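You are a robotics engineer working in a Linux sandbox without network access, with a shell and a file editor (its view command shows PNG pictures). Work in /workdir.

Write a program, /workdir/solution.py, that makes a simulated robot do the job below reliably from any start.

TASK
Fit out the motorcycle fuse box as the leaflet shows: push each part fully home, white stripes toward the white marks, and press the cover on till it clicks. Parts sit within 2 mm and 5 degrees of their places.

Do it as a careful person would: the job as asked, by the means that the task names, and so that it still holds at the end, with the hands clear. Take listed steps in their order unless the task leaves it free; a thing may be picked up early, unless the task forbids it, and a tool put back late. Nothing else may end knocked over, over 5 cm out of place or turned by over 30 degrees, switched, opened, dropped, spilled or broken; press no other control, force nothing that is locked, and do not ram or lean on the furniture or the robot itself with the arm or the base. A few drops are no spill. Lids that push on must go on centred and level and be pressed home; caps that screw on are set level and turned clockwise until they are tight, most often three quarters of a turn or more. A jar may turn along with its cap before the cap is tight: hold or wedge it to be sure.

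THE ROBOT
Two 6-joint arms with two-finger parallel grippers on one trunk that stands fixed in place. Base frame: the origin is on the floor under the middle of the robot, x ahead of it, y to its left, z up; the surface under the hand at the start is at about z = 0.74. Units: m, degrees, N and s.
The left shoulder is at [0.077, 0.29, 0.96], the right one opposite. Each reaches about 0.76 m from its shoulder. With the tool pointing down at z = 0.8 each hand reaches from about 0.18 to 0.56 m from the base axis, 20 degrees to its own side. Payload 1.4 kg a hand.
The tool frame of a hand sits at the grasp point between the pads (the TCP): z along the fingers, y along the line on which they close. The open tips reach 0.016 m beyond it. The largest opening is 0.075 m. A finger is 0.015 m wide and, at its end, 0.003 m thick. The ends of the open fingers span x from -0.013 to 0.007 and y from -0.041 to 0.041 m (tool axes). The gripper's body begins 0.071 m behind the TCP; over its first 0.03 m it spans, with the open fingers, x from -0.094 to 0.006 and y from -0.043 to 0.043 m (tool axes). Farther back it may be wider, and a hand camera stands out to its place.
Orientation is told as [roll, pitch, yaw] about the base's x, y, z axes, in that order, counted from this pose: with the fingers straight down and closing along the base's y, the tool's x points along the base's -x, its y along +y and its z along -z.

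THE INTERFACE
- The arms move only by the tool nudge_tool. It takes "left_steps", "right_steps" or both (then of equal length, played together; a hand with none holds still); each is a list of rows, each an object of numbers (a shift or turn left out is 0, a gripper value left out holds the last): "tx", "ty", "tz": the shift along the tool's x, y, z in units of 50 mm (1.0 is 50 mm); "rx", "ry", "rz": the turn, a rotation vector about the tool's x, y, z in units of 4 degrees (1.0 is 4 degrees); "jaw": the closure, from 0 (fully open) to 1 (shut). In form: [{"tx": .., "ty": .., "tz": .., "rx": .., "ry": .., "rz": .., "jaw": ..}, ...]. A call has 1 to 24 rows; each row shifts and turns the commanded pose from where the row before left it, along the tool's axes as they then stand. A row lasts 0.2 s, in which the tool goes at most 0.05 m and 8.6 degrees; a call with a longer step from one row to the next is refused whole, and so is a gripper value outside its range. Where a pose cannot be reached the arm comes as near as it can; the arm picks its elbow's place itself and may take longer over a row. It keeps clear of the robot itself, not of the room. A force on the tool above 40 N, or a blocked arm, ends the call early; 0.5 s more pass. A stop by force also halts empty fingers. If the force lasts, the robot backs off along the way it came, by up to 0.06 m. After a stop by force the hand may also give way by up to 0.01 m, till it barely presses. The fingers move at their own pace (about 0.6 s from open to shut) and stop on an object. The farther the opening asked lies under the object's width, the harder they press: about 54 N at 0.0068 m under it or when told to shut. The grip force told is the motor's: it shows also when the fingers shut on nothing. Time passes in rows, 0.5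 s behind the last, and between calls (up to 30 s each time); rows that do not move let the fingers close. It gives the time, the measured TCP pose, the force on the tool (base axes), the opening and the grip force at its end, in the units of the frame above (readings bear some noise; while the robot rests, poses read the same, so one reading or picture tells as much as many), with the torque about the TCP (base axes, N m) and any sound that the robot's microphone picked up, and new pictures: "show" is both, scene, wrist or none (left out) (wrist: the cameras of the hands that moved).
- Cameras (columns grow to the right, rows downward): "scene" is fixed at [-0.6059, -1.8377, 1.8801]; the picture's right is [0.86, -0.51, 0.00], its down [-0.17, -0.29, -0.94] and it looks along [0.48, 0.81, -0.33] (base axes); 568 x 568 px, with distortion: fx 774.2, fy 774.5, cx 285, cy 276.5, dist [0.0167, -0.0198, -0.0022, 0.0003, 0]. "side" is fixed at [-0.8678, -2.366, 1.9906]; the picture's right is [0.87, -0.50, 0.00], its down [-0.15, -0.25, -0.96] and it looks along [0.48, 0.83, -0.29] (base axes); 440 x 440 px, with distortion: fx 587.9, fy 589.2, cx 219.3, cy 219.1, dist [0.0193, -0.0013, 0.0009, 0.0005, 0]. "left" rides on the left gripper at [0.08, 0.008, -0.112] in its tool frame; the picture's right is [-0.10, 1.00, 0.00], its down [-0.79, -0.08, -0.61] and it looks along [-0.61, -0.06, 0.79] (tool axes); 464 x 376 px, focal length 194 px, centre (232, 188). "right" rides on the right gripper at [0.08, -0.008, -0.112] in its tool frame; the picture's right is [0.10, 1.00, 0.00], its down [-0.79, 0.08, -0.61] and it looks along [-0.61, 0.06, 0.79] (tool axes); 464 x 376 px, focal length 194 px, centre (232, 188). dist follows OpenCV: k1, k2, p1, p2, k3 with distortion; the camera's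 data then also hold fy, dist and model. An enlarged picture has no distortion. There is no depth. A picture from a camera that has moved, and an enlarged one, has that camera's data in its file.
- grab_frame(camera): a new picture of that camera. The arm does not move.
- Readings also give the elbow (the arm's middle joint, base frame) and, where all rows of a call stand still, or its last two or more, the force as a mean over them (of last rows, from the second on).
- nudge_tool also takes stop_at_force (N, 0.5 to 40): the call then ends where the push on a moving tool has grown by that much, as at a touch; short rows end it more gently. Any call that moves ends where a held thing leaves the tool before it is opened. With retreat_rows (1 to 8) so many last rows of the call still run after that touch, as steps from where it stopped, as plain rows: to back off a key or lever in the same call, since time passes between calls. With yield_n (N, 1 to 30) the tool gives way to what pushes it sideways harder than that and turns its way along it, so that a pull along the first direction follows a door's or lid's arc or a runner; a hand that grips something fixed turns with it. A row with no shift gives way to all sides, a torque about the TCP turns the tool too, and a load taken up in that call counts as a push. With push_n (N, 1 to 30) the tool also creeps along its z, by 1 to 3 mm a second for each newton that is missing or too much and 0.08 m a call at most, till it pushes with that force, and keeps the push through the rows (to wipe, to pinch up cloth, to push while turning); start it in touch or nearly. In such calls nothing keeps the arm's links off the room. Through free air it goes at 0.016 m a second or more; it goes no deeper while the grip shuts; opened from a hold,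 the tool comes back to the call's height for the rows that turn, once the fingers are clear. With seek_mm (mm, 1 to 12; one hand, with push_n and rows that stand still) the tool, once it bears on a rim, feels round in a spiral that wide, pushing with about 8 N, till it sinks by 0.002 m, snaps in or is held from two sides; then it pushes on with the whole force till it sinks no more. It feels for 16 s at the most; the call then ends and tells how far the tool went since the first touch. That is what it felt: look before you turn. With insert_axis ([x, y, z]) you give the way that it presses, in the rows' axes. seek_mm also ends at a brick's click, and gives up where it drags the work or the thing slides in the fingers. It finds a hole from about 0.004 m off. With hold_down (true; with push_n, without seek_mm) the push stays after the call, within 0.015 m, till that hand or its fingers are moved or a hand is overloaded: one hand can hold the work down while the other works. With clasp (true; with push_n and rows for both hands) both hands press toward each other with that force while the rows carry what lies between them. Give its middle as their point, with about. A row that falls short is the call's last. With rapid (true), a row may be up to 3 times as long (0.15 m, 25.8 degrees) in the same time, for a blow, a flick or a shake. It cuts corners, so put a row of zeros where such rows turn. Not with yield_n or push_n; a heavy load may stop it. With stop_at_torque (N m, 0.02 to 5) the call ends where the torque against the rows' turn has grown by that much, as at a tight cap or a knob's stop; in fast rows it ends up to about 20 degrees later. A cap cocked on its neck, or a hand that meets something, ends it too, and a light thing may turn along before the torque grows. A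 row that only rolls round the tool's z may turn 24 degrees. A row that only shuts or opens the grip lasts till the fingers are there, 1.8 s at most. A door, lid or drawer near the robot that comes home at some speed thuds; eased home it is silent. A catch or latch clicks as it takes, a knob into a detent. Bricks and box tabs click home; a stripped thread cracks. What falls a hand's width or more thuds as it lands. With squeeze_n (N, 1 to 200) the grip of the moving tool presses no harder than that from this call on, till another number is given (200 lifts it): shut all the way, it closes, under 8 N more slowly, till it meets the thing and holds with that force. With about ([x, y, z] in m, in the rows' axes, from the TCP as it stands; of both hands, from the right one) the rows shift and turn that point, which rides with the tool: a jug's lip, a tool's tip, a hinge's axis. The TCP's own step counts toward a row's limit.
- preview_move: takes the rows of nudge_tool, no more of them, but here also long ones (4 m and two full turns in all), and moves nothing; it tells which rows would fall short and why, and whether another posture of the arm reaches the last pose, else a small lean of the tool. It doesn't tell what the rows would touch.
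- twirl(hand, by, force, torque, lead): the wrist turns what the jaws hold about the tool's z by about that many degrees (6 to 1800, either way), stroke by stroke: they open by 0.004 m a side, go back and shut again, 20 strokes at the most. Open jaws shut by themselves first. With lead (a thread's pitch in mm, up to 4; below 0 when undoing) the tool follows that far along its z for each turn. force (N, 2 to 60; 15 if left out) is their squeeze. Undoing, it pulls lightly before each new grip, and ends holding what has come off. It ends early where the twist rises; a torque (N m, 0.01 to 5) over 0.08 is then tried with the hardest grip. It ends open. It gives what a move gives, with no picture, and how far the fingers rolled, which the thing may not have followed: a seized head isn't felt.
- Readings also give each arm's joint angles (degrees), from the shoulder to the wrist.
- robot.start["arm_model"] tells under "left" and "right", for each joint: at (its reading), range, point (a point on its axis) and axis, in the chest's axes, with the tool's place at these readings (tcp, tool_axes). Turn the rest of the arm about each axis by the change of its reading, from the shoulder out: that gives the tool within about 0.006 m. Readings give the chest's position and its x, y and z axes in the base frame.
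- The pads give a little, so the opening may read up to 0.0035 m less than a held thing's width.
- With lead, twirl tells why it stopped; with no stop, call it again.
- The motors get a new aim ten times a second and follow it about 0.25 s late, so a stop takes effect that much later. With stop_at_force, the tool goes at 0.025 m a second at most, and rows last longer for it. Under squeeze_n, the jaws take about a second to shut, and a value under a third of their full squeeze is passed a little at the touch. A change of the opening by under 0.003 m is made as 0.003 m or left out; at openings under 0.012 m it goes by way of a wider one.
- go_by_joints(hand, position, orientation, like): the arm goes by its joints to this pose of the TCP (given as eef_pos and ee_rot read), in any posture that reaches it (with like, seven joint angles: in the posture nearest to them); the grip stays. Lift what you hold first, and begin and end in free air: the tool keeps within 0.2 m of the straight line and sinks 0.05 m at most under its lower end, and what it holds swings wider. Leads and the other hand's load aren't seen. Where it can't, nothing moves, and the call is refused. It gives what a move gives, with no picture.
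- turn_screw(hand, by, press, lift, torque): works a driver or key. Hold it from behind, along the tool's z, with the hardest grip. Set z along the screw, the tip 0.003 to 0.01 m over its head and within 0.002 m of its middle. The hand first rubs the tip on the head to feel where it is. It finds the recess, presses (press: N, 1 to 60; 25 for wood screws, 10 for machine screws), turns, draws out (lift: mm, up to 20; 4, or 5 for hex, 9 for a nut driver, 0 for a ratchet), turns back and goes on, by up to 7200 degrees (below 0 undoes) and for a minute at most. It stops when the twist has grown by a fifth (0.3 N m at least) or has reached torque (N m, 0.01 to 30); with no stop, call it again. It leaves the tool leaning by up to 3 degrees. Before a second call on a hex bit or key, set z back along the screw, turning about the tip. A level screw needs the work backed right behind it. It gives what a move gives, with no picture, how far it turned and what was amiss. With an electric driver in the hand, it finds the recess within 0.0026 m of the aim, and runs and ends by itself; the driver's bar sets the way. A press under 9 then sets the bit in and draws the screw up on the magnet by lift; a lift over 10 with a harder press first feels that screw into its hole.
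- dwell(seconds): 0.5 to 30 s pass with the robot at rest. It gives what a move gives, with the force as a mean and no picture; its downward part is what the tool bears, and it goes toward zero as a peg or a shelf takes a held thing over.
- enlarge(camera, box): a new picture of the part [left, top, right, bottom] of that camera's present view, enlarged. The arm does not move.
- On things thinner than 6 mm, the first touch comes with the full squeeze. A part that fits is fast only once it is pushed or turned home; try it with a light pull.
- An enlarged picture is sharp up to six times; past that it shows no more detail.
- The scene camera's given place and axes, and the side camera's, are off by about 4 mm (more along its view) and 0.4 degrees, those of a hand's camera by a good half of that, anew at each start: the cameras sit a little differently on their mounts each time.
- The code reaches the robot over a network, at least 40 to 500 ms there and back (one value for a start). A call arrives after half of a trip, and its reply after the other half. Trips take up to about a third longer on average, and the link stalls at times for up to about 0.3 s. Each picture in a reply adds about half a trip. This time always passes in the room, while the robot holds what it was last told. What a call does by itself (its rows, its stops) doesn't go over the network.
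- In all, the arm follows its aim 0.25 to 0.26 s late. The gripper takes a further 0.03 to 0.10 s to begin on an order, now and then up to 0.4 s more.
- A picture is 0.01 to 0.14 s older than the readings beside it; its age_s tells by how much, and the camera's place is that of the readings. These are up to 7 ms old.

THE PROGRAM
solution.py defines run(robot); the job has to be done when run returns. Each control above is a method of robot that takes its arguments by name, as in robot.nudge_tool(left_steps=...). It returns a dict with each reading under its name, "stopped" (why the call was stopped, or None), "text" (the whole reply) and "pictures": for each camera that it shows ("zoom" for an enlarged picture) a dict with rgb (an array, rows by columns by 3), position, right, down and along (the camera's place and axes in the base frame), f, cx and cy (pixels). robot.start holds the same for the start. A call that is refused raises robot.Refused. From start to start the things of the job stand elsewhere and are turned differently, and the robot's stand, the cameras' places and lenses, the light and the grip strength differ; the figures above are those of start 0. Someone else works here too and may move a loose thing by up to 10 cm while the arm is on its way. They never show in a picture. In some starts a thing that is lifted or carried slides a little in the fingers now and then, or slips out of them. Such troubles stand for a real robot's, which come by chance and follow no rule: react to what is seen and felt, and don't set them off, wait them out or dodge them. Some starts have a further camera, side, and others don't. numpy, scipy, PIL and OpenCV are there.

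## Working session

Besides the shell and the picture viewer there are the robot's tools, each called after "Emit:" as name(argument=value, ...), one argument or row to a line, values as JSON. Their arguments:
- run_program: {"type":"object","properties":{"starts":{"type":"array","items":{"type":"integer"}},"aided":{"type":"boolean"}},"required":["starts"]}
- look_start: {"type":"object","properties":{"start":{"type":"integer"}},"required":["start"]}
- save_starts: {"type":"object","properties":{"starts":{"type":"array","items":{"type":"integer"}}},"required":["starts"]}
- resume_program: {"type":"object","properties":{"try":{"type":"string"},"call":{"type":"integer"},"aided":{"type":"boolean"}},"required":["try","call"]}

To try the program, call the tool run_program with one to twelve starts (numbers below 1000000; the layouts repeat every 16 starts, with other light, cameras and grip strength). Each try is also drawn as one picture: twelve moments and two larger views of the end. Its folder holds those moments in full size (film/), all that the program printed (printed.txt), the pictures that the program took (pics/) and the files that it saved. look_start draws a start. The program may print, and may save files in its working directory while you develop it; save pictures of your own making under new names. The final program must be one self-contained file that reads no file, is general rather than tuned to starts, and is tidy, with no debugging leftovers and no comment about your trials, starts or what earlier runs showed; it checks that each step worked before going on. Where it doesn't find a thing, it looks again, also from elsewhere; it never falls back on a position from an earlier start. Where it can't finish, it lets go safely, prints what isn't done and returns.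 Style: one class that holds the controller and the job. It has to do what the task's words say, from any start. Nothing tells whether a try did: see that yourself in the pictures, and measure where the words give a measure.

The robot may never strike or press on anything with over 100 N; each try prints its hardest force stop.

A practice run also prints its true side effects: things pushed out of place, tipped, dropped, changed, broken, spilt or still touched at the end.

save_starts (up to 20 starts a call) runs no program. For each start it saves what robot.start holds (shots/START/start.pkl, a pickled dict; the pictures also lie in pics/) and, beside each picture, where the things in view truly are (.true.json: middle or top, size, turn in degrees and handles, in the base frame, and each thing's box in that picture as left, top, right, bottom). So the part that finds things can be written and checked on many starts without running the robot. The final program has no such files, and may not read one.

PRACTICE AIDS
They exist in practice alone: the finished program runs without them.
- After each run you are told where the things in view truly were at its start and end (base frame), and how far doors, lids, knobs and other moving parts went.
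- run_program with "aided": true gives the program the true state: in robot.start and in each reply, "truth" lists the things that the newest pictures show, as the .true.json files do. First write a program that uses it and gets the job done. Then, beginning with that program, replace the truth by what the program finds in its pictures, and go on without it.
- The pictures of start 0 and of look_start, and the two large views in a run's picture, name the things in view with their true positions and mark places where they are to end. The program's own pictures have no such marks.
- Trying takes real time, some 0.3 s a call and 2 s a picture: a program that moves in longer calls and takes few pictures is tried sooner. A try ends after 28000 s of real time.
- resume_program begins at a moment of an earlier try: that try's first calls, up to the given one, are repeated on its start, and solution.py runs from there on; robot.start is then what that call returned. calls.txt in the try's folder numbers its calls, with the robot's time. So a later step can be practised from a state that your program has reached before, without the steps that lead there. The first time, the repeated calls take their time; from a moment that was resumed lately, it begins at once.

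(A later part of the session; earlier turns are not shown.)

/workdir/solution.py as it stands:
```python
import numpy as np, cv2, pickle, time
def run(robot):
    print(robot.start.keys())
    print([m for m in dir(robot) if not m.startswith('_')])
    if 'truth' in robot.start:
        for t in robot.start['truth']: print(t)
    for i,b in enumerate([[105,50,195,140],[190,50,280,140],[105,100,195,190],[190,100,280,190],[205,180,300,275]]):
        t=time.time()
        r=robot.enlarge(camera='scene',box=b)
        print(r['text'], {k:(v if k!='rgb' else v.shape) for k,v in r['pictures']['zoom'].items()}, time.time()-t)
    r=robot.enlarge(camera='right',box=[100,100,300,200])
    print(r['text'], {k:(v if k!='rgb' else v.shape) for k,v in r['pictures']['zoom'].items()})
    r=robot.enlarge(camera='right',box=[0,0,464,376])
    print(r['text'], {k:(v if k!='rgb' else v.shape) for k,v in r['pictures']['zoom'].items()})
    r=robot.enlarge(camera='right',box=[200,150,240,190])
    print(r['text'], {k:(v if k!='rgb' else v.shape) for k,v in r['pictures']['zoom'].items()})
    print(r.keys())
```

```bash
cd /workdir; ls -R runs/003_start14; cat runs/003_start14/calls.txt; head -c 2500 runs/003_start14/printed.txt; python3 -c "
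import cv2,numpy as np,glob
f=sorted(glob.glob('runs/003_start14/pics/*zoom*.png'))
i=[cv2.imread(x) for x in f]
cv2.imwrite('dev/out/a.png',np.vstack([np.hstack(i[0:2]),np.hstack(i[2:4])]))
"
```

```text
runs/003_start14:
calls.txt
film
film.png
pics
printed.txt
solution.py

runs/003_start14/film:
00_0s.png
01_0s.png
02_0s.png
03_0s.png
04_0s.png
05_0s.png
06_1s.png
07_1s.png
08_1s.png
09_1s.png
10_1s.png
11_1s.png

runs/003_start14/pics:
000_left.json
000_left.png
000_right.json
000_right.png
000_scene.json
000_scene.png
000_side.json
000_side.png
001_zoom.json
001_zoom.png
002_zoom.json
002_zoom.png
003_zoom.json
003_zoom.png
004_zoom.json
004_zoom.png
005_zoom.json
005_zoom.png
006_zoom.json
006_zoom.png
007_zoom.json
007_zoom.png
008_zoom.json
008_zoom.png
1 0.1 s enlarge
2 0.1 s enlarge
3 0.2 s enlarge
4 0.3 s enlarge
5 0.4 s enlarge
6 0.5 s enlarge
7 0.6 s enlarge
8 0.7 s enlarge
dict_keys(['stopped', 'text', 'clock', 'left_eef_pos', 'left_ee_rot', 'left_contact_force', 'left_torque', 'left_grip_width', 'left_finger_force', 'left_joint angles', 'left_elbow', 'right_eef_pos', 'right_ee_rot', 'right_contact_force', 'right_torque', 'right_grip_width', 'right_finger_force', 'right_joint angles', 'right_elbow', 'chest position', 'chest axes', 'head pan, tilt', 'truth', 'pictures', 'arm_model'])
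['Refused', 'start']
{'name': 'red blade fuse', 'centre': [0.66, 0.265, 0.742], 'size': [0.005, 0.019, 0.019], 'yaw': 164.0, 'tilt': 88, 'foot_top_z': [0.739, 0.745]}
{'name': 'green blade fuse', 'centre': [0.447, 0.199, 0.742], 'size': [0.005, 0.019, 0.019], 'yaw': -169.0, 'tilt': 88, 'foot_top_z': [0.739, 0.745]}
{'name': 'blue blade fuse', 'centre': [0.593, 0.183, 0.742], 'size': [0.005, 0.019, 0.019], 'yaw': -72.0, 'tilt': 88, 'foot_top_z': [0.739, 0.745]}
{'name': 'orange blade fuse', 'centre': [0.366, 0.114, 0.742], 'size': [0.005, 0.019, 0.019], 'yaw': 54.0, 'tilt': 88, 'foot_top_z': [0.739, 0.745]}
{'name': 'yellow blade fuse', 'centre': [0.4, 0.194, 0.742], 'size': [0.005, 0.019, 0.019], 'yaw': 100.0, 'tilt': 88, 'foot_top_z': [0.739, 0.745]}
{'name': 'purple blade fuse', 'centre': [0.546, 0.184, 0.742], 'size': [0.005, 0.019, 0.019], 'yaw': -149.0, 'tilt': 88, 'foot_top_z': [0.739, 0.745]}
{'name': 'black relay', 'centre': [0.67, -0.011, 0.754], 'size': [0.028, 0.028, 0.036], 'yaw': -73.0, 'tilt': 90, 'foot_top_z': [0.74, 0.768]}
{'name': 'black relay', 'centre': [0.391, 0.005, 0.754], 'size': [0.028, 0.028, 0.036], 'yaw': -10.0, 'tilt': 90, 'foot_top_z': [0.74, 0.768]}
{'name': 'black relay', 'centre': [0.66, -0.163, 0.754], 'size': [0.028, 0.028, 0.036], 'yaw': 28.0, 'tilt': 90, 'foot_top_z': [0.74, 0.768]}
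{'name': 'flasher can', 'centre': [0.327, 0.26, 0.755], 'size': [0.03, 0.03, 0.044], 'yaw': 26.0, 'tilt': 90, 'foot_top_z': [0.736, 0.774]}
{'name': 'ignition module', 'centre': [0.451, -0.399, 0.752], 'size': [0.054, 0.024, 0.052], 'yaw': 67.0, 'tilt': 90, 'foot_top_z': [0.74, 0.764]}
{'name': 'brown diode', 'centre': [0.404, 0.053, 0.746], 'size': [0.02, 0.013, 0.025], 'yaw': -124.0, 'tilt': 90, 'foot_top_z': [0.74, 0.753]}
{'name': 'clear fuse cover', 'centre': [0.353, -0.228, 0.752], 'size': [0.159, 0.035, 0.024], 'yaw': 81.0, 'tilt': 0, 'foot_top_z': [0.74, 0.764]}
{'name': 'fuse holder', 'centre': [0.535, 0.31, 0.748], 'size': [0.13, 0.16, 0.016], 'yaw': -90.0, 'tilt': 0, 'foot_top_z': [0.74, 0.756]}
{'name': 'relay holder', 
```

View /workdir/dev/out/a.png

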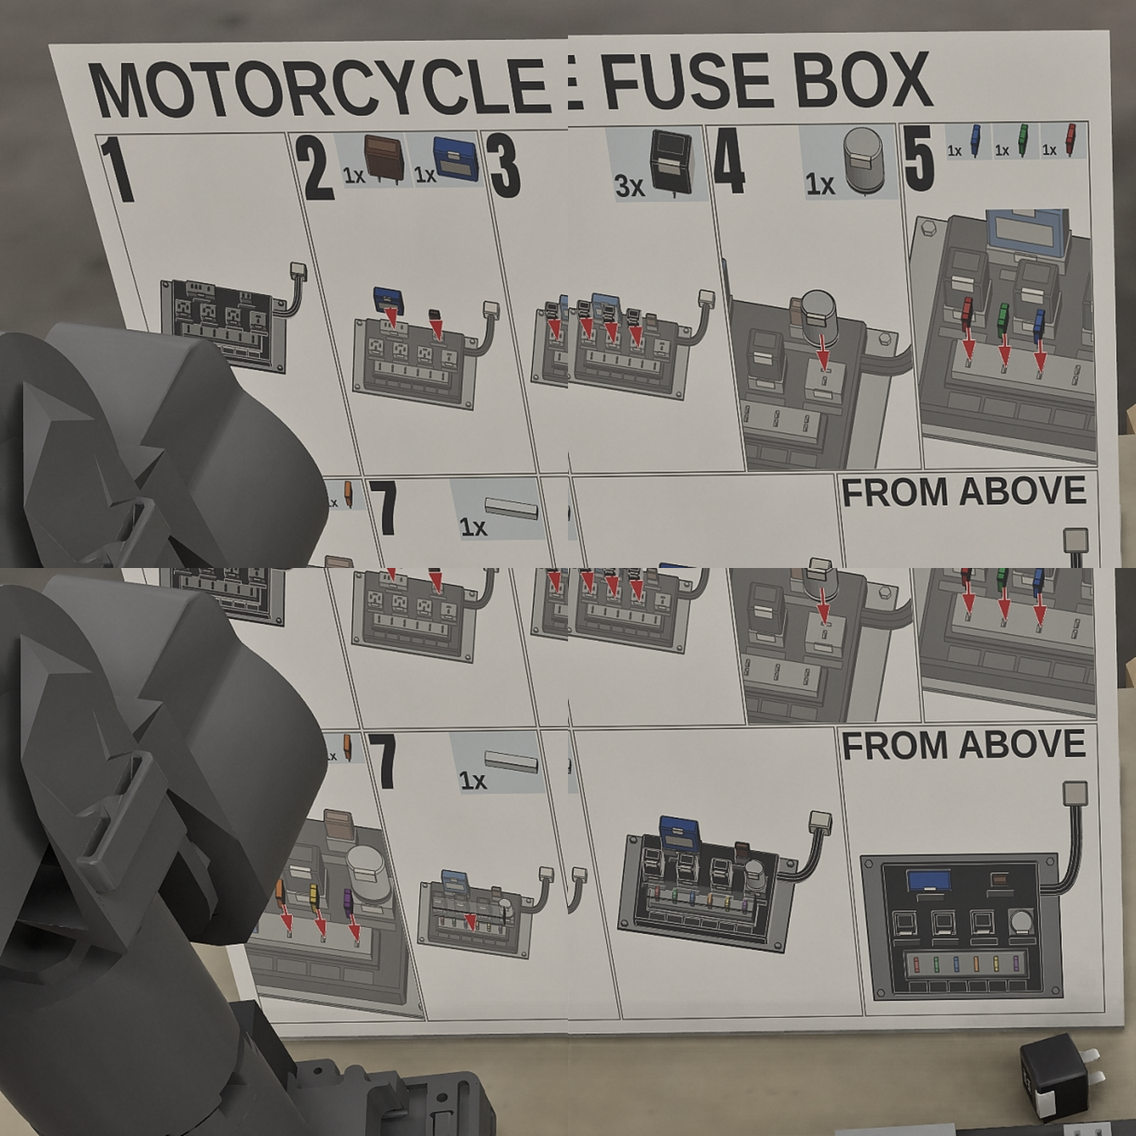

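View /workdir/runs/003_start14/pics/005_zoom.png

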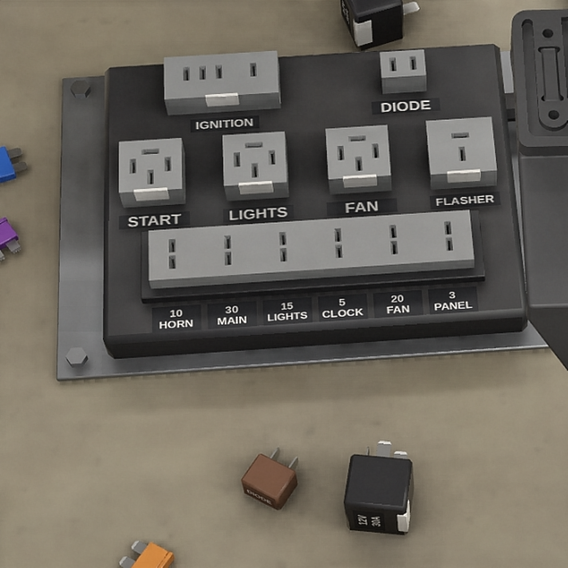

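View /workdir/runs/003_start14/film.png

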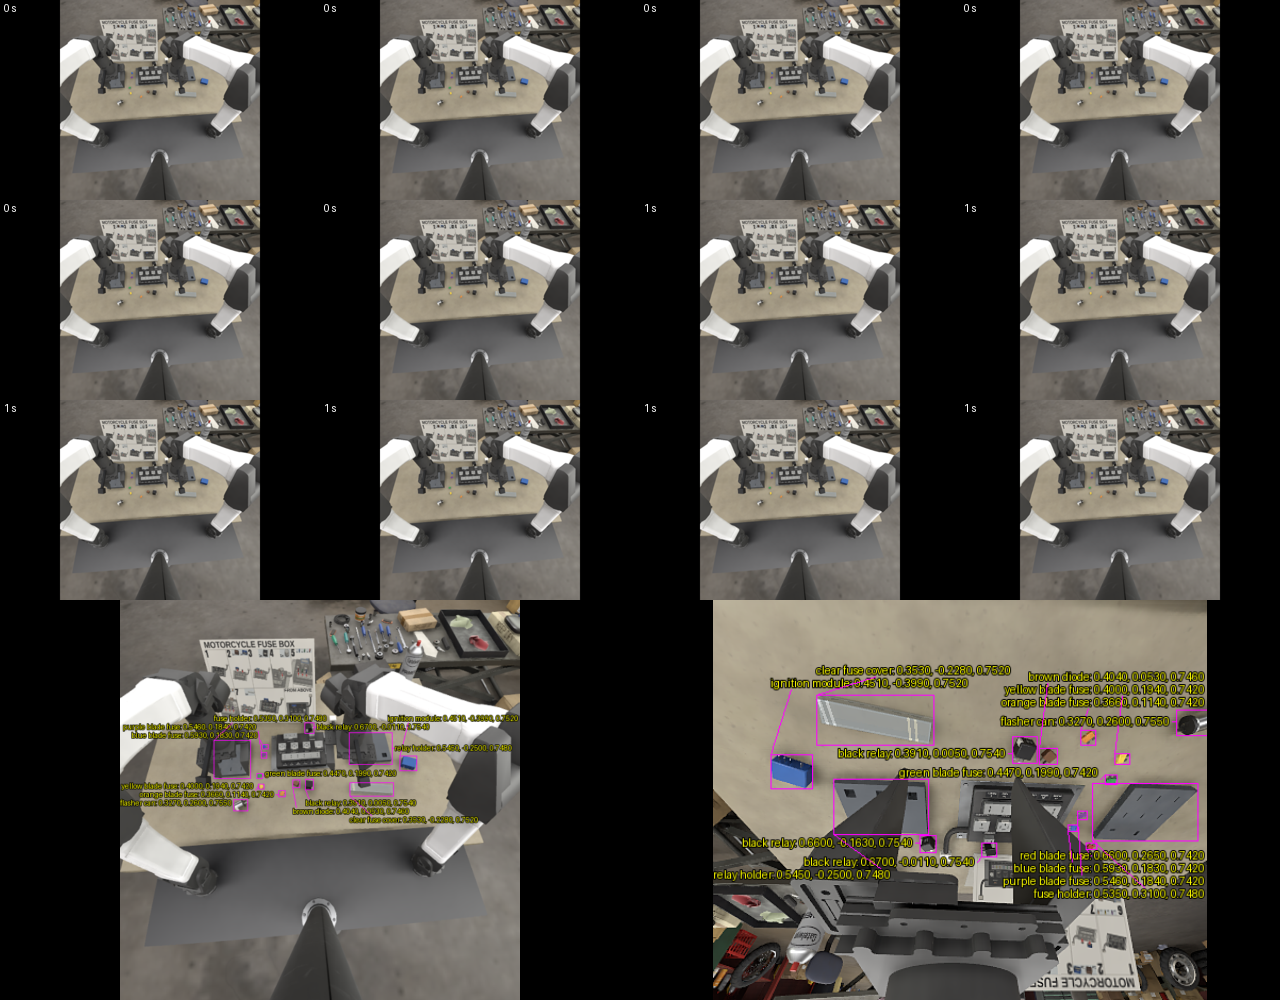

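```bash
cd /workdir; cat > dev/kin.py <<'E'
import numpy as np
from scipy.spatial.transform import Rotation as Rot
R0=np.diag([-1.,1,-1])
def rv(v): return Rot.from_rotvec(v).as_matrix()
def logR(R): return Rot.from_matrix(R).as_rotvec()
def T(R=None,p=None):
    M=np.eye(4)
    if R is not None: M[:3,:3]=R
    if p is not None: M[:3,3]=p
    return M
def inv(M): return T(M[:3,:3].T,-M[:3,:3].T@M[:3,3])
def rpy(a): return Rot.from_euler('xyz',a,degrees=True).as_matrix()@R0
def torpy(R): return Rot.from_matrix(R@R0).as_euler('xyz',degrees=True)
IDX=[0,1,3,4,5,6]
class Arm:
    def __init__(s,start,h):
        m=start['arm_model'][h]; c=np.array([0,0,0.96])
        s.at=np.radians(np.array(m['at'])[IDX]); s.lim=np.radians(np.array(m['range'])[IDX])
        s.pt=np.array(m['point'])[IDX]+c; s.ax=np.array(m['axis'])[IDX]; s.ax/=np.linalg.norm(s.ax,axis=1)[:,None]
        R=Rot.from_matrix(np.array(m['tool_axes']).T).as_matrix()
        s.M=T(R,np.array(m['tcp'])+c)
    def fk(s,q,full=False):
        G=np.eye(4); P=[];A=[]
        for i in range(6):
            P.append(G[:3,:3]@s.pt[i]+G[:3,3]);A.append(G[:3,:3]@s.ax[i])
            R=rv(s.ax[i]*(q[i]-s.at[i])); G=G@T(R,s.pt[i]-R@s.pt[i])
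        M=G@s.M
        if full:
            P=np.array(P);A=np.array(A)
            return M,np.vstack([np.cross(A,M[:3,3]-P).T,A.T]),P,A
        return M
E
python3 -c "
import sys; sys.path.insert(0,'dev')
from kin import *
import pickle
np.set_printoptions(precision=4,suppress=True)
for i in (0,1,5):
  s=pickle.load(open(f'shots/{i}/start.pkl','rb'))
  for h in ('left','right'):
    a=Arm(s,h)
    M,J,P,A=a.fk(np.radians([0,0,90,0,90,0]),True)
    print(i,h);print(M[:3]);print(np.hstack([P,A]))
    print(a.M[:3,:3]-rpy(s[h+'_ee_rot']))
" | head -70
```

```text
0 left
[[ 0.0001  0.0001  1.      0.5653]
 [-0.      1.     -0.0001  0.3   ]
 [-1.     -0.      0.0001  1.2401]]
[[ 0.06    0.3     0.9191  0.      0.     -1.    ]
 [ 0.08    0.3     0.96    0.      1.      0.    ]
 [ 0.0799  0.3     1.224   0.      1.     -0.    ]
 [ 0.3249  0.3     1.284   0.      1.     -0.    ]
 [ 0.3989  0.3     1.3236 -0.      0.0001  1.    ]
 [ 0.4342  0.3     1.284  -1.      0.0001 -0.0001]]
[[-0.     -0.0002 -0.    ]
 [-0.0002  0.     -0.0005]
 [ 0.     -0.0005 -0.    ]]
0 right
[[ 0.0001 -0.      1.      0.5653]
 [-0.0001  1.      0.     -0.3   ]
 [-1.     -0.0001  0.0001  1.2401]]
[[ 0.06   -0.3     0.9191  0.      0.      1.    ]
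 [ 0.08   -0.3     0.96    0.      1.      0.    ]
 [ 0.08   -0.2999  1.224   0.      1.      0.    ]
 [ 0.325  -0.3     1.284   0.      1.      0.    ]
 [ 0.399  -0.2999  1.3236  0.0001 -0.0001 -1.    ]
 [ 0.4343 -0.3     1.2841  1.      0.      0.0001]]
[[ 0.     -0.0003  0.0002]
 [-0.0003 -0.      0.    ]
 [-0.0003  0.      0.    ]]
1 left
[[-0.0001  0.      1.      0.5654]
 [-0.      1.     -0.      0.3   ]
 [-1.     -0.     -0.0001  1.2399]]
[[ 0.06    0.3     0.9191  0.      0.     -1.    ]
 [ 0.08    0.3     0.96   -0.      1.      0.    ]
 [ 0.08    0.2999  1.224  -0.      1.      0.    ]
 [ 0.3251  0.2999  1.284  -0.      1.      0.    ]
 [ 0.399   0.2999  1.3234  0.0001 -0.      1.    ]
 [ 0.4344  0.3     1.2839 -1.      0.      0.    ]]
[[ 0.     -0.0004  0.0008]
 [-0.0004  0.      0.0004]
 [-0.0008  0.0004  0.    ]]
1 right
[[ 0.0002 -0.0001  1.      0.5653]
 [ 0.0001  1.      0.0001 -0.3   ]
 [-1.      0.0001  0.0002  1.2401]]
[[ 0.06   -0.3     0.9191  0.      0.      1.    ]
 [ 0.08   -0.2999  0.96    0.      1.      0.    ]
 [ 0.08   -0.3     1.224   0.      1.      0.    ]
 [ 0.325  -0.3     1.2841  0.      1.     -0.    ]
 [ 0.399  -0.3     1.3236  0.0002 -0.     -1.    ]
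 [ 0.4343 -0.3     1.2841  1.      0.0001  0.0002]]
[[ 0.     -0.0002  0.0008]
 [-0.0002 -0.     -0.0001]
 [-0.0008 -0.0001  0.    ]]
5 left
[[-0.     -0.0001  1.      0.5653]
 [ 0.0001  1.      0.0001  0.3   ]
 [-1.      0.0001 -0.      1.2399]]
[[ 0.06    0.3     0.9191  0.      0.     -1.    ]
 [ 0.08    0.3     0.96   -0.0001  1.      0.    ]
 [ 0.08    0.3     1.224  -0.0001  1.      0.    ]
 [ 0.3251  0.3     1.284  -0.0001  1.      0.    ]
 [ 0.399   0.3001  1.3234 -0.0001 -0.      1.    ]
 [ 0.4344  0.3     1.284  -1.     -0.0001  0.    ]]
[[ 0.     -0.      0.0008]
 [-0.      0.     -0.0007]
 [-0.0008 -0.0007  0.    ]]
5 right
[[-0.0001 -0.0001  1.      0.5653]
 [ 0.      1.      0.0001 -0.3   ]
 [-1.      0.     -0.0001  1.24  ]]
[[ 0.06   -0.3     0.9191  0.      0.      1.    ]
```

```bash
cd /workdir; cat > dev/kin.py <<'E'
import numpy as np
from scipy.spatial.transform import Rotation as Rot
R0=np.diag([-1.,1,-1])
def rv(v): return Rot.from_rotvec(v).as_matrix()
def logR(R): return Rot.from_matrix(R).as_rotvec()
def T(R=None,p=None):
    M=np.eye(4)
    if R is not None: M[:3,:3]=R
    if p is not None: M[:3,3]=p
    return M
def inv(M): return T(M[:3,:3].T,-M[:3,:3].T@M[:3,3])
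def rpy(a): return Rot.from_euler('xyz',a,degrees=True).as_matrix()@R0
def torpy(R): return Rot.from_matrix(R@R0).as_euler('xyz',degrees=True)
def Rx(a): c,s=np.cos(a),np.sin(a); return np.array([[1,0,0],[0,c,-s],[0,s,c]])
def Ry(a): c,s=np.cos(a),np.sin(a); return np.array([[c,0,s],[0,1,0],[-s,0,c]])
def Rz(a): c,s=np.cos(a),np.sin(a); return np.array([[c,-s,0],[s,c,0],[0,0,1]])
SIDE={'left':1,'right':-1}
RT=np.array([[0,0,1.],[0,1,0],[-1,0,0]])
LIM=np.radians([[-148,148],[-88,118],[-88,85],[-88,88],[-88,88],[-118,118]])
def qread(h,a):
    s=SIDE[h]; return np.radians([-s*a[0],a[1],a[3]-90,a[4],s*(a[5]-90),-s*a[6]])
def fk(h,q,full=False):
    P=[];A=[]
    p=np.array([0.06,0.3*SIDE[h],0.96]);R=np.eye(3)
    for i,(off,ax,f) in enumerate([((0,0,0),2,Rz),((0.02,0,0),1,Ry),((0,0,0.264),1,Ry),((0.245,0,0.06),1,Ry),((0.074,0,0),2,Rz),((0,0,0),0,Rx)]):
        p=p+R@np.array(off); P.append(p);A.append(R[:,ax]); R=R@f(q[i])
    p=p+R@np.array([0.1663,0,-0.044]); M=T(R@RT,p)
    if full:
        P=np.array(P);A=np.array(A); return M,np.vstack([np.cross(A,p-P).T,A.T]),P,A
    return M
def ik(h,M):
    R=M[:3,:3]; W=M[:3,3]-0.1663*R[:,2]-0.044*R[:,0]-np.array([0.06,0.3*SIDE[h],0.96])
    q1=np.arctan2(W[1],W[0]); z=Rz(-q1)@R[:,2]
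    q5=np.arcsin(np.clip(z[1],-1,1)); ph=np.arctan2(-z[2],z[0])
    Q=(Rz(q1)@Ry(ph)@Rz(q5)).T@R@RT.T; q6=np.arctan2(Q[2,1],Q[1,1])
    r=np.hypot(W[0],W[1])-0.02-0.074*np.cos(ph); u=W[2]+0.074*np.sin(ph)
    a,b=0.264,np.hypot(0.245,0.06); d=np.hypot(r,u)
    c=(d*d-a*a-b*b)/(2*a*b)
    if abs(c)>1: return None
    e=np.arccos(c); q2=np.arctan2(r,u)-np.arctan2(b*np.sin(e),a+b*np.cos(e))
    q3=e-np.arctan2(0.245,0.06)
    return np.array([q1,q2,q3,ph-q2-q3,q5,q6])
def ok(q,m=0): return q is not None and bool(np.all(q>LIM[:,0]+m)&np.all(q<LIM[:,1]-m))
E
cat > dev/base.py <<'E'
import cv2, pickle, time
np.set_printoptions(precision=4,suppress=True,linewidth=200)
class B:
    def __init__(s,robot):
        s.robot=robot; s.r=dict(robot.start); s.log=[]
        s.cmd={h:s.pose(h) for h in SIDE}
    def pose(s,h): return T(rpy(s.r[h+'_ee_rot']),s.r[h+'_eef_pos'])
    def q(s,h): return qread(h,s.r[h+'_joint angles'])
    def take(s,r,tag=None):
        s.r.update(r); s.log.append((tag,{k:v for k,v in r.items() if k!='pictures'},{h:s.cmd[h].copy() for h in SIDE})); return r
    def rows(s,h,M,step=0.03,turn=8,n=None):
        A=s.cmd[h]; w=logR(A[:3,:3].T@M[:3,:3]); d=M[:3,3]-A[:3,3]
        n=n or max(1,int(np.ceil(max(np.linalg.norm(d)/step,np.degrees(np.linalg.norm(w))/turn))))
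        out=[]
        for i in range(n):
            t=(A[:3,:3]@rv(w*i/n)).T@d/n/0.05; a=np.degrees(w)/n/4
            out.append(dict(tx=t[0],ty=t[1],tz=t[2],rx=a[0],ry=a[1],rz=a[2]))
        return [{k:float(v) for k,v in o.items()} for o in out]
    def move(s,h,M,jaw=None,step=0.03,turn=8,n=None,tag=None,pad=0,**kw):
        rows=s.rows(h,M,step,turn,n)+[{} if 0 else {'tx':0.0} for _ in range(pad)]
        if jaw is not None: rows[0]['jaw']=jaw
        s.cmd[h]=M.copy()
        for i in range(0,len(rows),24):
            r=s.take(s.robot.nudge_tool(**{h+'_steps':rows[i:i+24]},**kw),tag)
            if r['stopped']: print('STOP',r['stopped']); break
        return r
    def err(s,h):
        P=s.pose(h);C=s.cmd[h]; return np.r_[(P[:3,3]-C[:3,3])*1000,np.degrees(logR(P[:3,:3]@C[:3,:3].T))].round(1)
    def zoom(s,cam,box): return s.robot.enlarge(camera=cam,box=[float(x) for x in box])['pictures']['zoom']
    def zoomat(s,cam,pic,p,w):
        d=p-pic['position']; u=pic['cx']+pic['f']*(d@pic['right'])/(d@pic['along']); v=pic['cy']+pic['f']*(d@pic['down'])/(d@pic['along'])
        H,W=pic['rgb'].shape[:2]; hh=w*H/W
        u=np.clip(u,w/2,W-w/2);v=np.clip(v,hh/2,H-hh/2)
        return s.zoom(cam,[u-w/2,v-hh/2,u+w/2,v+hh/2])
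    def save(s): pickle.dump(s.log,open('log.pkl','wb'))
E
cat > dev/e1.py <<'E'
def run(robot):
    b=B(robot); h='right'; sc=robot.start['pictures']['scene']
    for i in range(3):
        r=b.move(h,b.cmd[h]); print('zero',b.err(h))
    print(r['text'])
    b.move('left',T(rpy([0,0,0]),[0.3,0.4,1.0])); print(b.err('left'))
    b.move(h,T(rpy([0,0,0]),[0.45,-0.1,0.9])); print(b.err(h))
    for i in range(2):
        r=b.move(h,b.cmd[h]); print('zero',b.err(h))
    for ax in range(3):
        for sg in (1,-1):
            for k in range(6):
                M=b.cmd[h].copy(); M[ax,3]+=sg*0.001; b.move(h,M); print(ax,sg,np.array(b.r[h+'_eef_pos']),b.err(h),np.degrees(b.q(h)-ik(h,b.cmd[h])).round(2),b.r[h+'_contact_force'])
    for a,jaw in (([0,-90,90],0),([0,-90,90],1),([90,0,0],1),([90,0,0],0),([60,0,0],1),([45,-45,45],1)):
        M=T(rpy(a),[0.3,0.0,1.12])
        print(a,np.degrees(ik(h,M)))
        if not ok(ik(h,M)): continue
        r=b.move(h,M,jaw=jaw,pad=4); print(b.err(h),b.r[h+'_grip_width'],np.degrees(b.q(h)))
        P=b.pose(h)
        b.zoomat('scene',sc,P[:3,3]-0.06*P[:3,2],200)
        b.zoomat('scene',sc,P[:3,3]-0.015*P[:3,2],90)
    b.zoom(h,[232-40,188-32,232+40,188+32])
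    b.zoom(h,[0,0,464,376])
    b.save()
E
cat > mk <<'E'
#!/bin/bash
cd /workdir; cat dev/kin.py dev/base.py "$@" > solution.py; python3 -m py_compile solution.py
E
chmod +x mk; ./mk dev/e1.py; python3 -c "
import sys; sys.path.insert(0,'dev')
from kin import *
import pickle
s=pickle.load(open(f'shots/0/start.pkl','rb'))
for h in SIDE:
  q=qread(h,s[h+'_joint angles']);M=fk(h,q);print(M[:3,3],s[h+'_eef_pos'],torpy(M[:3,:3]),s[h+'_ee_rot'],ik(h,M)-q)
"
```

```text
[0.31175659 0.12537567 0.99901827] [0.3115, 0.1252, 0.9989] [-0.07959189 -0.53260144 -0.3987574 ] [0.0, -0.5, -0.5] [ 2.22044605e-16 -3.88578059e-16  8.04911693e-16 -4.44089210e-16
 -9.97465999e-18  0.00000000e+00]
[ 0.25775662 -0.0894342   1.00328702] [0.2578, -0.0895, 1.0033] [ 0.62867112 -0.12152843  0.50107861] [0.6, -0.1, 0.5] [-1.11022302e-16 -8.32667268e-17  4.02455846e-16 -2.22044605e-16
 -4.33680869e-18 -1.11022302e-16]
```

Emit:
run_program(
  starts=[14],
)

```text
start 14: the program ran to its end; ended at 54 s after 63 calls; force stops 0; side effects: none; picture: runs/004_start14/film.png
truly, at the start (base frame, m): red blade fuse middle [0.66, 0.265, 0.742], turned 164.0 degrees; green blade fuse middle [0.447, 0.199, 0.742], turned -169.0 degrees; blue blade fuse middle [0.593, 0.183, 0.742], turned -72.0 degrees; orange blade fuse middle [0.366, 0.114, 0.742], turned 54.0 degrees; yellow blade fuse middle [0.4, 0.194, 0.742], turned 100.0 degrees; purple blade fuse middle [0.546, 0.184, 0.742], turned -149.0 degrees; black relay middle [0.67, -0.011, 0.754], turned -73.0 degrees; black relay middle [0.391, 0.005, 0.754], turned -10.0 degrees; black relay middle [0.66, -0.163, 0.754], turned 28.0 degrees; flasher can middle [0.327, 0.26, 0.755], turned 26.0 degrees; ignition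 module middle [0.451, -0.399, 0.752], turned 67.0 degrees; brown diode middle [0.404, 0.053, 0.746], turned -124.0 degrees; clear fuse cover middle [0.353, -0.228, 0.752], turned 81.0 degrees; fuse holder middle [0.535, 0.31, 0.748], turned -90.0 degrees; relay holder middle [0.545, -0.25, 0.748], turned -90.0 degrees
truly, at the end (base frame, m): red blade fuse middle [0.66, 0.265, 0.742], turned 164.0 degrees; green blade fuse middle [0.447, 0.199, 0.742], turned -169.0 degrees; blue blade fuse middle [0.593, 0.183, 0.742], turned -72.0 degrees; orange blade fuse middle [0.366, 0.114, 0.742], turned 54.0 degrees; yellow blade fuse middle [0.4, 0.194, 0.742], turned 100.0 degrees; purple blade fuse middle [0.546, 0.184, 0.742], turned -149.0 degrees; black relay middle [0.67, -0.011, 0.754], turned -73.0 degrees; black relay middle [0.391, 0.005, 0.754], turned -10.0 degrees; black relay middle [0.66, -0.163, 0.754], turned 28.0 degrees; flasher can middle [0.327, 0.26, 0.755], turned 26.0 degrees; ignition module middle [0.451, -0.399, 0.752], turned 67.0 degrees; brown diode middle [0.404, 0.053, 0.746], turned -124.0 degrees; clear fuse cover middle [0.353, -0.228, 0.752], turned 81.0 degrees; fuse holder middle [0.535, 0.31, 0.748], turned -90.0 degrees
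0, 0.1, -0.5]
1 -1 [ 0.4483 -0.0989  0.8988] [-1.7  0.1 -1.2 -0.4  0.5  0.2] [ 0.15  0.42 -0.37  0.65 -0.2   0.05] [1.7, 2.4, 0.7]
1 -1 [ 0.4479 -0.0997  0.8987] [-2.1  0.3 -1.3 -0.5  0.6  0.1] [ 0.26  0.48 -0.46  0.68 -0.2   0.06] [3.8, 0.7, -0.1]
2 1 [ 0.4482 -0.1001  0.8987] [-1.8 -0.1 -2.3 -0.5  0.6  0. ] [ 0.16  0.46 -0.19  0.43 -0.2   0.06] [2.7, 1.8, -0.7]
2 1 [ 0.4491 -0.0996  0.8997] [-0.9  0.4 -2.3 -0.4  0.4  0. ] [ 0.16  0.43 -0.32  0.29 -0.2   0.06] [0.4, -0.1, -0.6]
2 1 [ 0.4495 -0.0994  0.9004] [-0.5  0.6 -2.6 -0.3  0.2  0. ] [ 0.16  0.5  -0.24  0.14 -0.2   0.06] [-0.6, -0.1, -0.4]
2 1 [ 0.4504 -0.0988  0.9014] [ 0.4  1.2 -2.6 -0.2 -0.   0.1] [ 0.16  0.47 -0.26 -0.12 -0.2   0.06] [-0.2, -1.2, -0.4]
2 1 [ 0.4508 -0.099   0.9018] [ 0.8  1.  -3.2 -0.2  0.   0. ] [ 0.16  0.44 -0.07 -0.27 -0.2   0.06] [-0.8, -0.4, -1.5]
2 1 [ 0.4512 -0.099   0.9038] [ 1.2  1.  -2.2 -0.2 -0.1 -0. ] [ 0.16  0.51 -0.39 -0.12 -0.2   0.06] [-1.5, 0.0, -1.5]
2 -1 [ 0.4513 -0.0989  0.9045] [ 1.3  1.1 -0.5 -0.1 -0.1 -0. ] [ 0.16  0.54 -0.87  0.23 -0.2   0.06] [0.7, 1.1, 0.3]
2 -1 [ 0.4505 -0.0994  0.9036] [ 0.5  0.6 -0.4 -0.2  0.1  0. ] [ 0.16  0.47 -0.76  0.48 -0.2   0.06] [2.0, 1.5, 0.9]
2 -1 [ 0.4497 -0.0999  0.9025] [-0.3  0.1 -0.5 -0.3  0.3  0. ] [ 0.06  0.5  -0.64  0.64 -0.2   0.06] [2.9, 1.0, 0.6]
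2 -1 [ 0.4488 -0.1005  0.9018] [-1.2 -0.5 -0.2 -0.4  0.5  0. ] [ 0.06  0.43 -0.72  0.79 -0.2   0.06] [2.3, 1.3, 1.1]
2 -1 [ 0.4488 -0.1002  0.9008] [-1.2 -0.2 -0.2 -0.4  0.5  0. ] [ 0.06  0.46 -0.79  0.83 -0.2   0.06] [2.7, 1.1, 0.7]
2 -1 [ 0.4478 -0.1009  0.8984] [-2.2 -0.9 -1.6 -0.5  0.7  0. ] [ 0.06  0.38 -0.16  0.68 -0.2   0.06] [3.3, 1.6, 0.7]
[0, -90, 90] [ 29.1215 -14.5187  40.0765 -25.5578  60.8785  -0.    ]
[ 1.5 -0.1 -1.7 -0.6  0.1 -0.4] 0.075 [ 29.1 -14.4  39.7 -24.1  60.4  -0.8]
[0, -90, 90] [ 29.1215 -14.5187  40.0765 -25.5578  60.8785  -0.    ]
[ 1.5 -0.2 -0.7 -0.2  0.2 -0.3] 0.0 [ 29.  -14.4  39.8 -24.8  60.7  -0.3]
[90, 0, 0] [ 25.2099  -2.1686  40.2321 -38.0634  64.7901  90.    ]
[ 0.1  0.1 -0.7 -0.1 -0.1 -0.2] 0.0 [ 25.3  -2.3  40.3 -37.8  64.5  89.7]
[90, 0, 0] [ 25.2099  -2.1686  40.2321 -38.0634  64.7901  90.    ]
[ 0.4  0.4 -0.1 -0.1 -0.2 -0.1] 0.075 [ 25.2  -2.2  40.1 -37.8  64.6  89.6]
[60, 0, 0] [28.7767  1.5148  4.0228 44.6408 49.3826 47.6861]
[0.3 0.8 1.2 0.6 0.  0. ] 0.0 [28.7  1.4  4.4 43.7 49.8 48.2]
[45, -45, 45] [ 32.1609   7.9443 -11.3709  59.9723  53.1812 -15.2002]
[ 2.  -0.3 -0.5 -0.1 -0.1 -0.5] 0.0 [ 32.    7.9 -11.2  59.5  52.8 -14.7]
```

```bash
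cd /workdir; head -52 runs/004_start14/printed.txt; cat > dev/mo.py <<'E'
import sys,cv2,numpy as np,glob
# usage: mo.py ncols cellwidth files...
n=int(sys.argv[1]);w=int(sys.argv[2]);fs=sys.argv[3:]
ims=[cv2.imread(f) for f in fs]
h=int(max(i.shape[0]*w/i.shape[1] for i in ims))
rows=(len(ims)+n-1)//n
M=np.zeros((rows*h,n*w,3),np.uint8)
for k,(f,i) in enumerate(zip(fs,ims)):
    hh=int(i.shape[0]*w/i.shape[1]); j=cv2.resize(i,(w,hh),interpolation=cv2.INTER_AREA if w<i.shape[1] else cv2.INTER_CUBIC)
    cv2.putText(j,f.split('/')[-1][:-4],(3,13),0,0.45,(0,255,255),1)
    M[k//n*h:k//n*h+hh,k%n*w:k%n*w+w]=j
cv2.imwrite('/workdir/dev/out/a.png',M)
E
python3 dev/mo.py 4 450 $(ls runs/004_start14/pics/*zoom.png | head -12)
```

```text
zero [0.  0.1 0.  0.  0.  0. ]
zero [0.  0.1 0.  0.  0.  0. ]
zero [0.  0.1 0.  0.  0.  0. ]
clock: 2.3
left_eef_pos: [0.3328, 0.2131, 0.9662]
left_ee_rot: [-0.3, -0.3, -0.6]
left_contact_force: [0.2, 0.5, -0.4]
left_mean force: [-0.48, -0.06, 0.08]
left_torque: [-0.01, -0.01, 0.01]
left_grip_width: 0.075
left_finger_force: 0.0
left_joint angles: [15.3, 12.0, 0.0, 94.3, 73.2, 89.8, 14.7]
left_elbow: [0.132, 0.28, 1.2181]
right_eef_pos: [0.3147, -0.1151, 0.9658]
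right_ee_rot: [0.2, -0.4, 0.5]
right_contact_force: [-0.9, -0.4, 0.0]
right_mean force: [-0.16, -0.1, 0.01]
right_torque: [-0.04, 0.01, -0.01]
right_grip_width: 0.075
right_finger_force: 0.0
right_joint angles: [31.8, 17.1, 0.0, 88.0, 74.5, 90.1, 31.3]
right_elbow: [0.143, -0.2481, 1.212]
right joints allow a turn about the tool's z of: [80.0, -160.0]
chest position: [-0.0001, 0.0001, 0.9599]
chest axes: [[1.0, 0.0, 0.0], [0.0, 1.0, 0.0], [0.0, 0.0, 1.0]]
head pan, tilt: [-4.5, 65.8]
[ 0.  -0.3 -0.7  0.4 -0.6  1.1]
[ 2.1  2.4  0.4  0.2 -0.9 -0.5]
zero [ 0.   1.4  0.8 -0.  -0.4 -0.3]
zero [ 0.1  1.4  0.8 -0.  -0.4 -0.3]
0 1 [ 0.4511 -0.0985  0.9008] [ 0.1  1.5  0.8 -0.  -0.4 -0.3] [ 0.21 -0.36  0.36 -0.4  -0.2   0.51] [-3.9, -2.0, -0.7]
0 1 [ 0.4525 -0.0982  0.9011] [ 0.5  1.8  1.1 -0.  -0.5 -0.3] [ 0.26 -0.31  0.2  -0.39 -0.2   0.56] [-3.7, -1.2, -1.6]
0 1 [ 0.4534 -0.0988  0.901 ] [ 0.4  1.2  1.  -0.  -0.5 -0.3] [ 0.11 -0.37  0.35 -0.38 -0.2   0.41] [-4.4, -1.4, -0.9]
0 1 [ 0.455  -0.0988  0.9015] [ 1.   1.2  1.5 -0.  -0.5 -0.3] [ 0.06 -0.23 -0.08 -0.19 -0.2   0.36] [-2.8, -1.4, 0.0]
0 1 [ 0.4566 -0.0982  0.9019] [ 1.6  1.8  1.9  0.1 -0.6 -0.3] [ 0.11 -0.1  -0.41 -0.09 -0.2   0.41] [-3.9, -0.8, -0.6]
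0 1 [ 0.4567 -0.0991  0.9008] [ 0.7  0.9  0.8 -0.  -0.4 -0.3] [ 0.06 -0.07 -0.12 -0.11 -0.2   0.46] [-3.8, -1.9, -0.3]
0 -1 [ 0.4561 -0.099   0.9004] [ 1.1  1.   0.4 -0.1 -0.2 -0.2] [ 0.11  0.1  -0.41  0.01 -0.2   0.31] [1.4, 0.2, 1.3]
0 -1 [ 0.4543 -0.0994  0.8993] [ 0.3  0.6 -0.7 -0.2  0.  -0.2] [ 0.06  0.37 -0.48  0.31 -0.2   0.26] [3.4, 2.0, 0.8]
0 -1 [ 0.453  -0.1002  0.8981] [ 0.  -0.2 -1.9 -0.4  0.4 -0.2] [ 0.01  0.63 -0.55  0.52 -0.2   0.21] [3.4, 1.4, -0.1]
0 -1 [ 0.4502 -0.1008  0.899 ] [-1.8 -0.8 -1.  -0.5  0.6 -0.1] [ 0.06  0.39 -0.3   0.71 -0.2   0.16] [3.2, 0.6, -0.5]
0 -1 [ 0.4499 -0.1004  0.8991] [-1.1 -0.4 -0.9 -0.5  0.6 -0.1] [ 0.11  0.64 -0.94  0.9  -0.2   0.11] [3.4, 1.4, 0.3]
0 -1 [ 0.4482 -0.1006  0.8983] [-1.8 -0.6 -1.7 -0.5  0.7  0. ] [ 0.06  0.58 -0.56  0.78 -0.2   0.06] [4.1, 0.5, 1.0]
1 1 [ 0.4482 -0.0999  0.8984] [-1.8 -0.9 -1.6 -0.5  0.6  0.1] [ 0.05  0.42 -0.27  0.65 -0.2  -0.05] [2.2, 1.1, -0.2]
1 1 [ 0.4489 -0.0995  0.8988] [-1.1 -1.5 -1.2 -0.4  0.5  0.1] [-0.06  0.36 -0.28  0.52 -0.2  -0.16] [-1.5, -0.4, 0.2]
1 1 [ 0.4486 -0.0984  0.8987] [-1.4 -1.4 -1.3 -0.4  0.5  0.2] [ 0.03  0.2   0.01  0.39 -0.2  -0.17] [0.3, 0.0, -0.5]
1 1 [ 0.4487 -0.0969  0.8993] [-1.3 -0.9 -0.7 -0.3  0.3  0.4] [ 0.02  0.14  0.01  0.35 -0.2  -0.28] [-2.4, -0.8, -1.1]
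1 1 [ 0.4499 -0.0962  0.9007] [-0.1 -1.2  0.7 -0.2 -0.   0.4] [ 0.02 -0.03 -0.19  0.22 -0.2  -0.38] [-1.9, -2.3, -0.5]
1 1 [ 0.4503 -0.0949  0.901 ] [ 0.3 -0.9  1.  -0.1 -0.1  0.5] [ 0.01 -0.1  -0.18  0.18 -0.2  -0.49] [-3.5, -2.2, -0.9]
1 -1 [ 0.4505 -0.0954  0.9011] [ 0.5 -0.4  1.1 -0.1 -0.1  0.4] [ 0.02  0.07 -0.49  0.32 -0.2  -0.38] [-3.2, -2.3, -0.8]
1 -1 [ 0.4497 -0.0956  0.9007] [-0.3  0.4  0.7 -0.2 -0.   0.4] [ 0.12  0.14 -0.49  0.35 -0.2  -0.28] [0.9, 0.5, 1.4]
1 -1 [ 0.4493 -0.0971  0.9001] [-0.7 -0.1  0.1 -0.3  0.2  0.3] [ 0.13  0.2  -0.39  0.39 -0.2  -0.17] [2.6, 1.7, 0.8]
1 -1 [ 0.4485 -0.0982  0.8989] [-1.5 -0.2 -1.1 -0.4  0.5  0.2] [ 0.14  0.36 -0.28  0.52 -0.2  -0.06] [0.0, 0.1, -0.5]
```

View /workdir/dev/out/a.png

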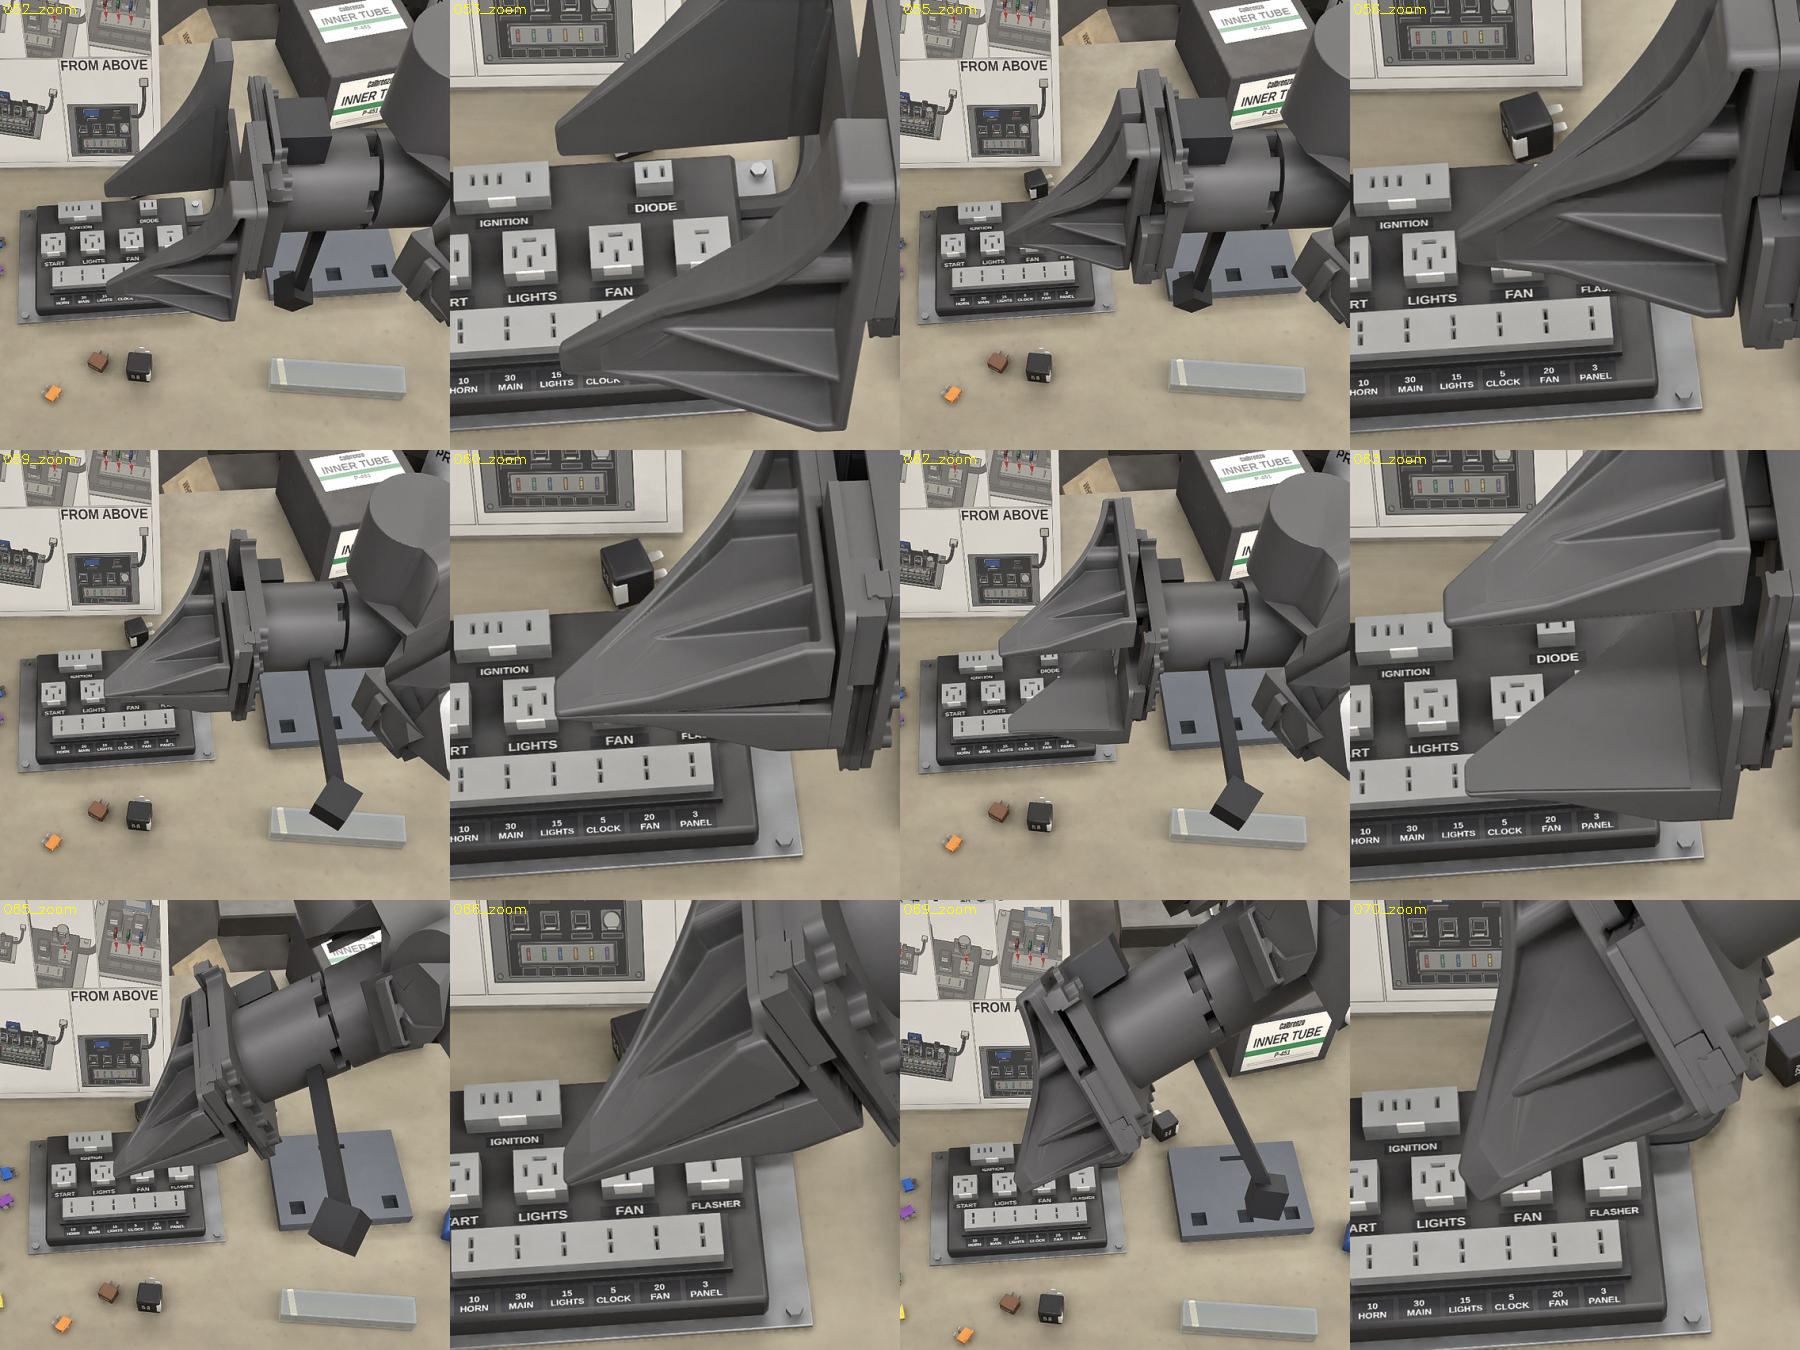

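```bash
cd /workdir; cat >> dev/base.py <<'E'
    def campose(s,h):
        sg=SIDE[h]; p=s.robot.start['pictures'][h]; M0=T(rpy(s.robot.start[h+'_ee_rot']),s.robot.start[h+'_eef_pos'])
        return inv(M0)@T(np.array([p['right'],p['down'],p['along']]).T,p['position'])
    def wpic(s,h):
        C=s.pose(h)@s.campose(h); return dict(position=C[:3,3],right=C[:3,0],down=C[:3,1],along=C[:3,2],f=194.5,cx=232,cy=188,rgb=np.zeros((376,464,1)))
    def wzoom(s,h,p,w): return s.zoomat(h,s.wpic(h),np.array(p),w)
E
cat > dev/e2.py <<'E'
def run(robot):
    b=B(robot); sc=robot.start['pictures']['scene']
    print(b.campose('left'),b.campose('right'))
    b.move('left',T(rpy([0,0,0]),[0.3,0.35,1.0]))
    h='right'
    c=np.array([0.545,0.03,0.77])
    # camera at chosen places
    for p,a in (([0.58,0.03,0.86],[0,-15,10]),([0.50,0.03,0.83],[0,-25,0]),([0.53,-0.03,0.84],[30,-10,40]),([0.56,0.0,0.85],[25,0,60]),([0.44,0.03,0.80],[0,-35,0])):
        M=T(rpy(a),p); q=ik(h,M); print(p,a,None if q is None else np.degrees(q))
        if not ok(q): continue
        b.move(h,M,pad=2,tag='view'); print(b.err(h))
        b.zoom(h,[0,0,464,376])
        b.wzoom(h,c,300)
        for d in ([0.04,0.05,0],[0.04,-0.05,0],[-0.03,0.05,0],[-0.03,-0.05,0]): b.wzoom(h,c+d,150)
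    b.move(h,T(rpy([0,0,0]),[0.41,0.02,0.85]))
    for jaw in (0,0.5,0.75,1):
        b.move(h,T(rpy([0,0,0]),[0.41,0.02,0.80]),jaw=jaw,pad=4); print(b.r[h+'_grip_width'])
        b.zoom(h,[0,0,464,376]);b.wzoom(h,b.pose(h)[:3,3],160 if jaw<0.4 else 78)
    b.wzoom(h,[0.391,0.005,0.754],78);b.wzoom(h,[0.404,0.053,0.746],78)
    b.save()
E
./mk dev/e2.py
```

```text
(no output)
```

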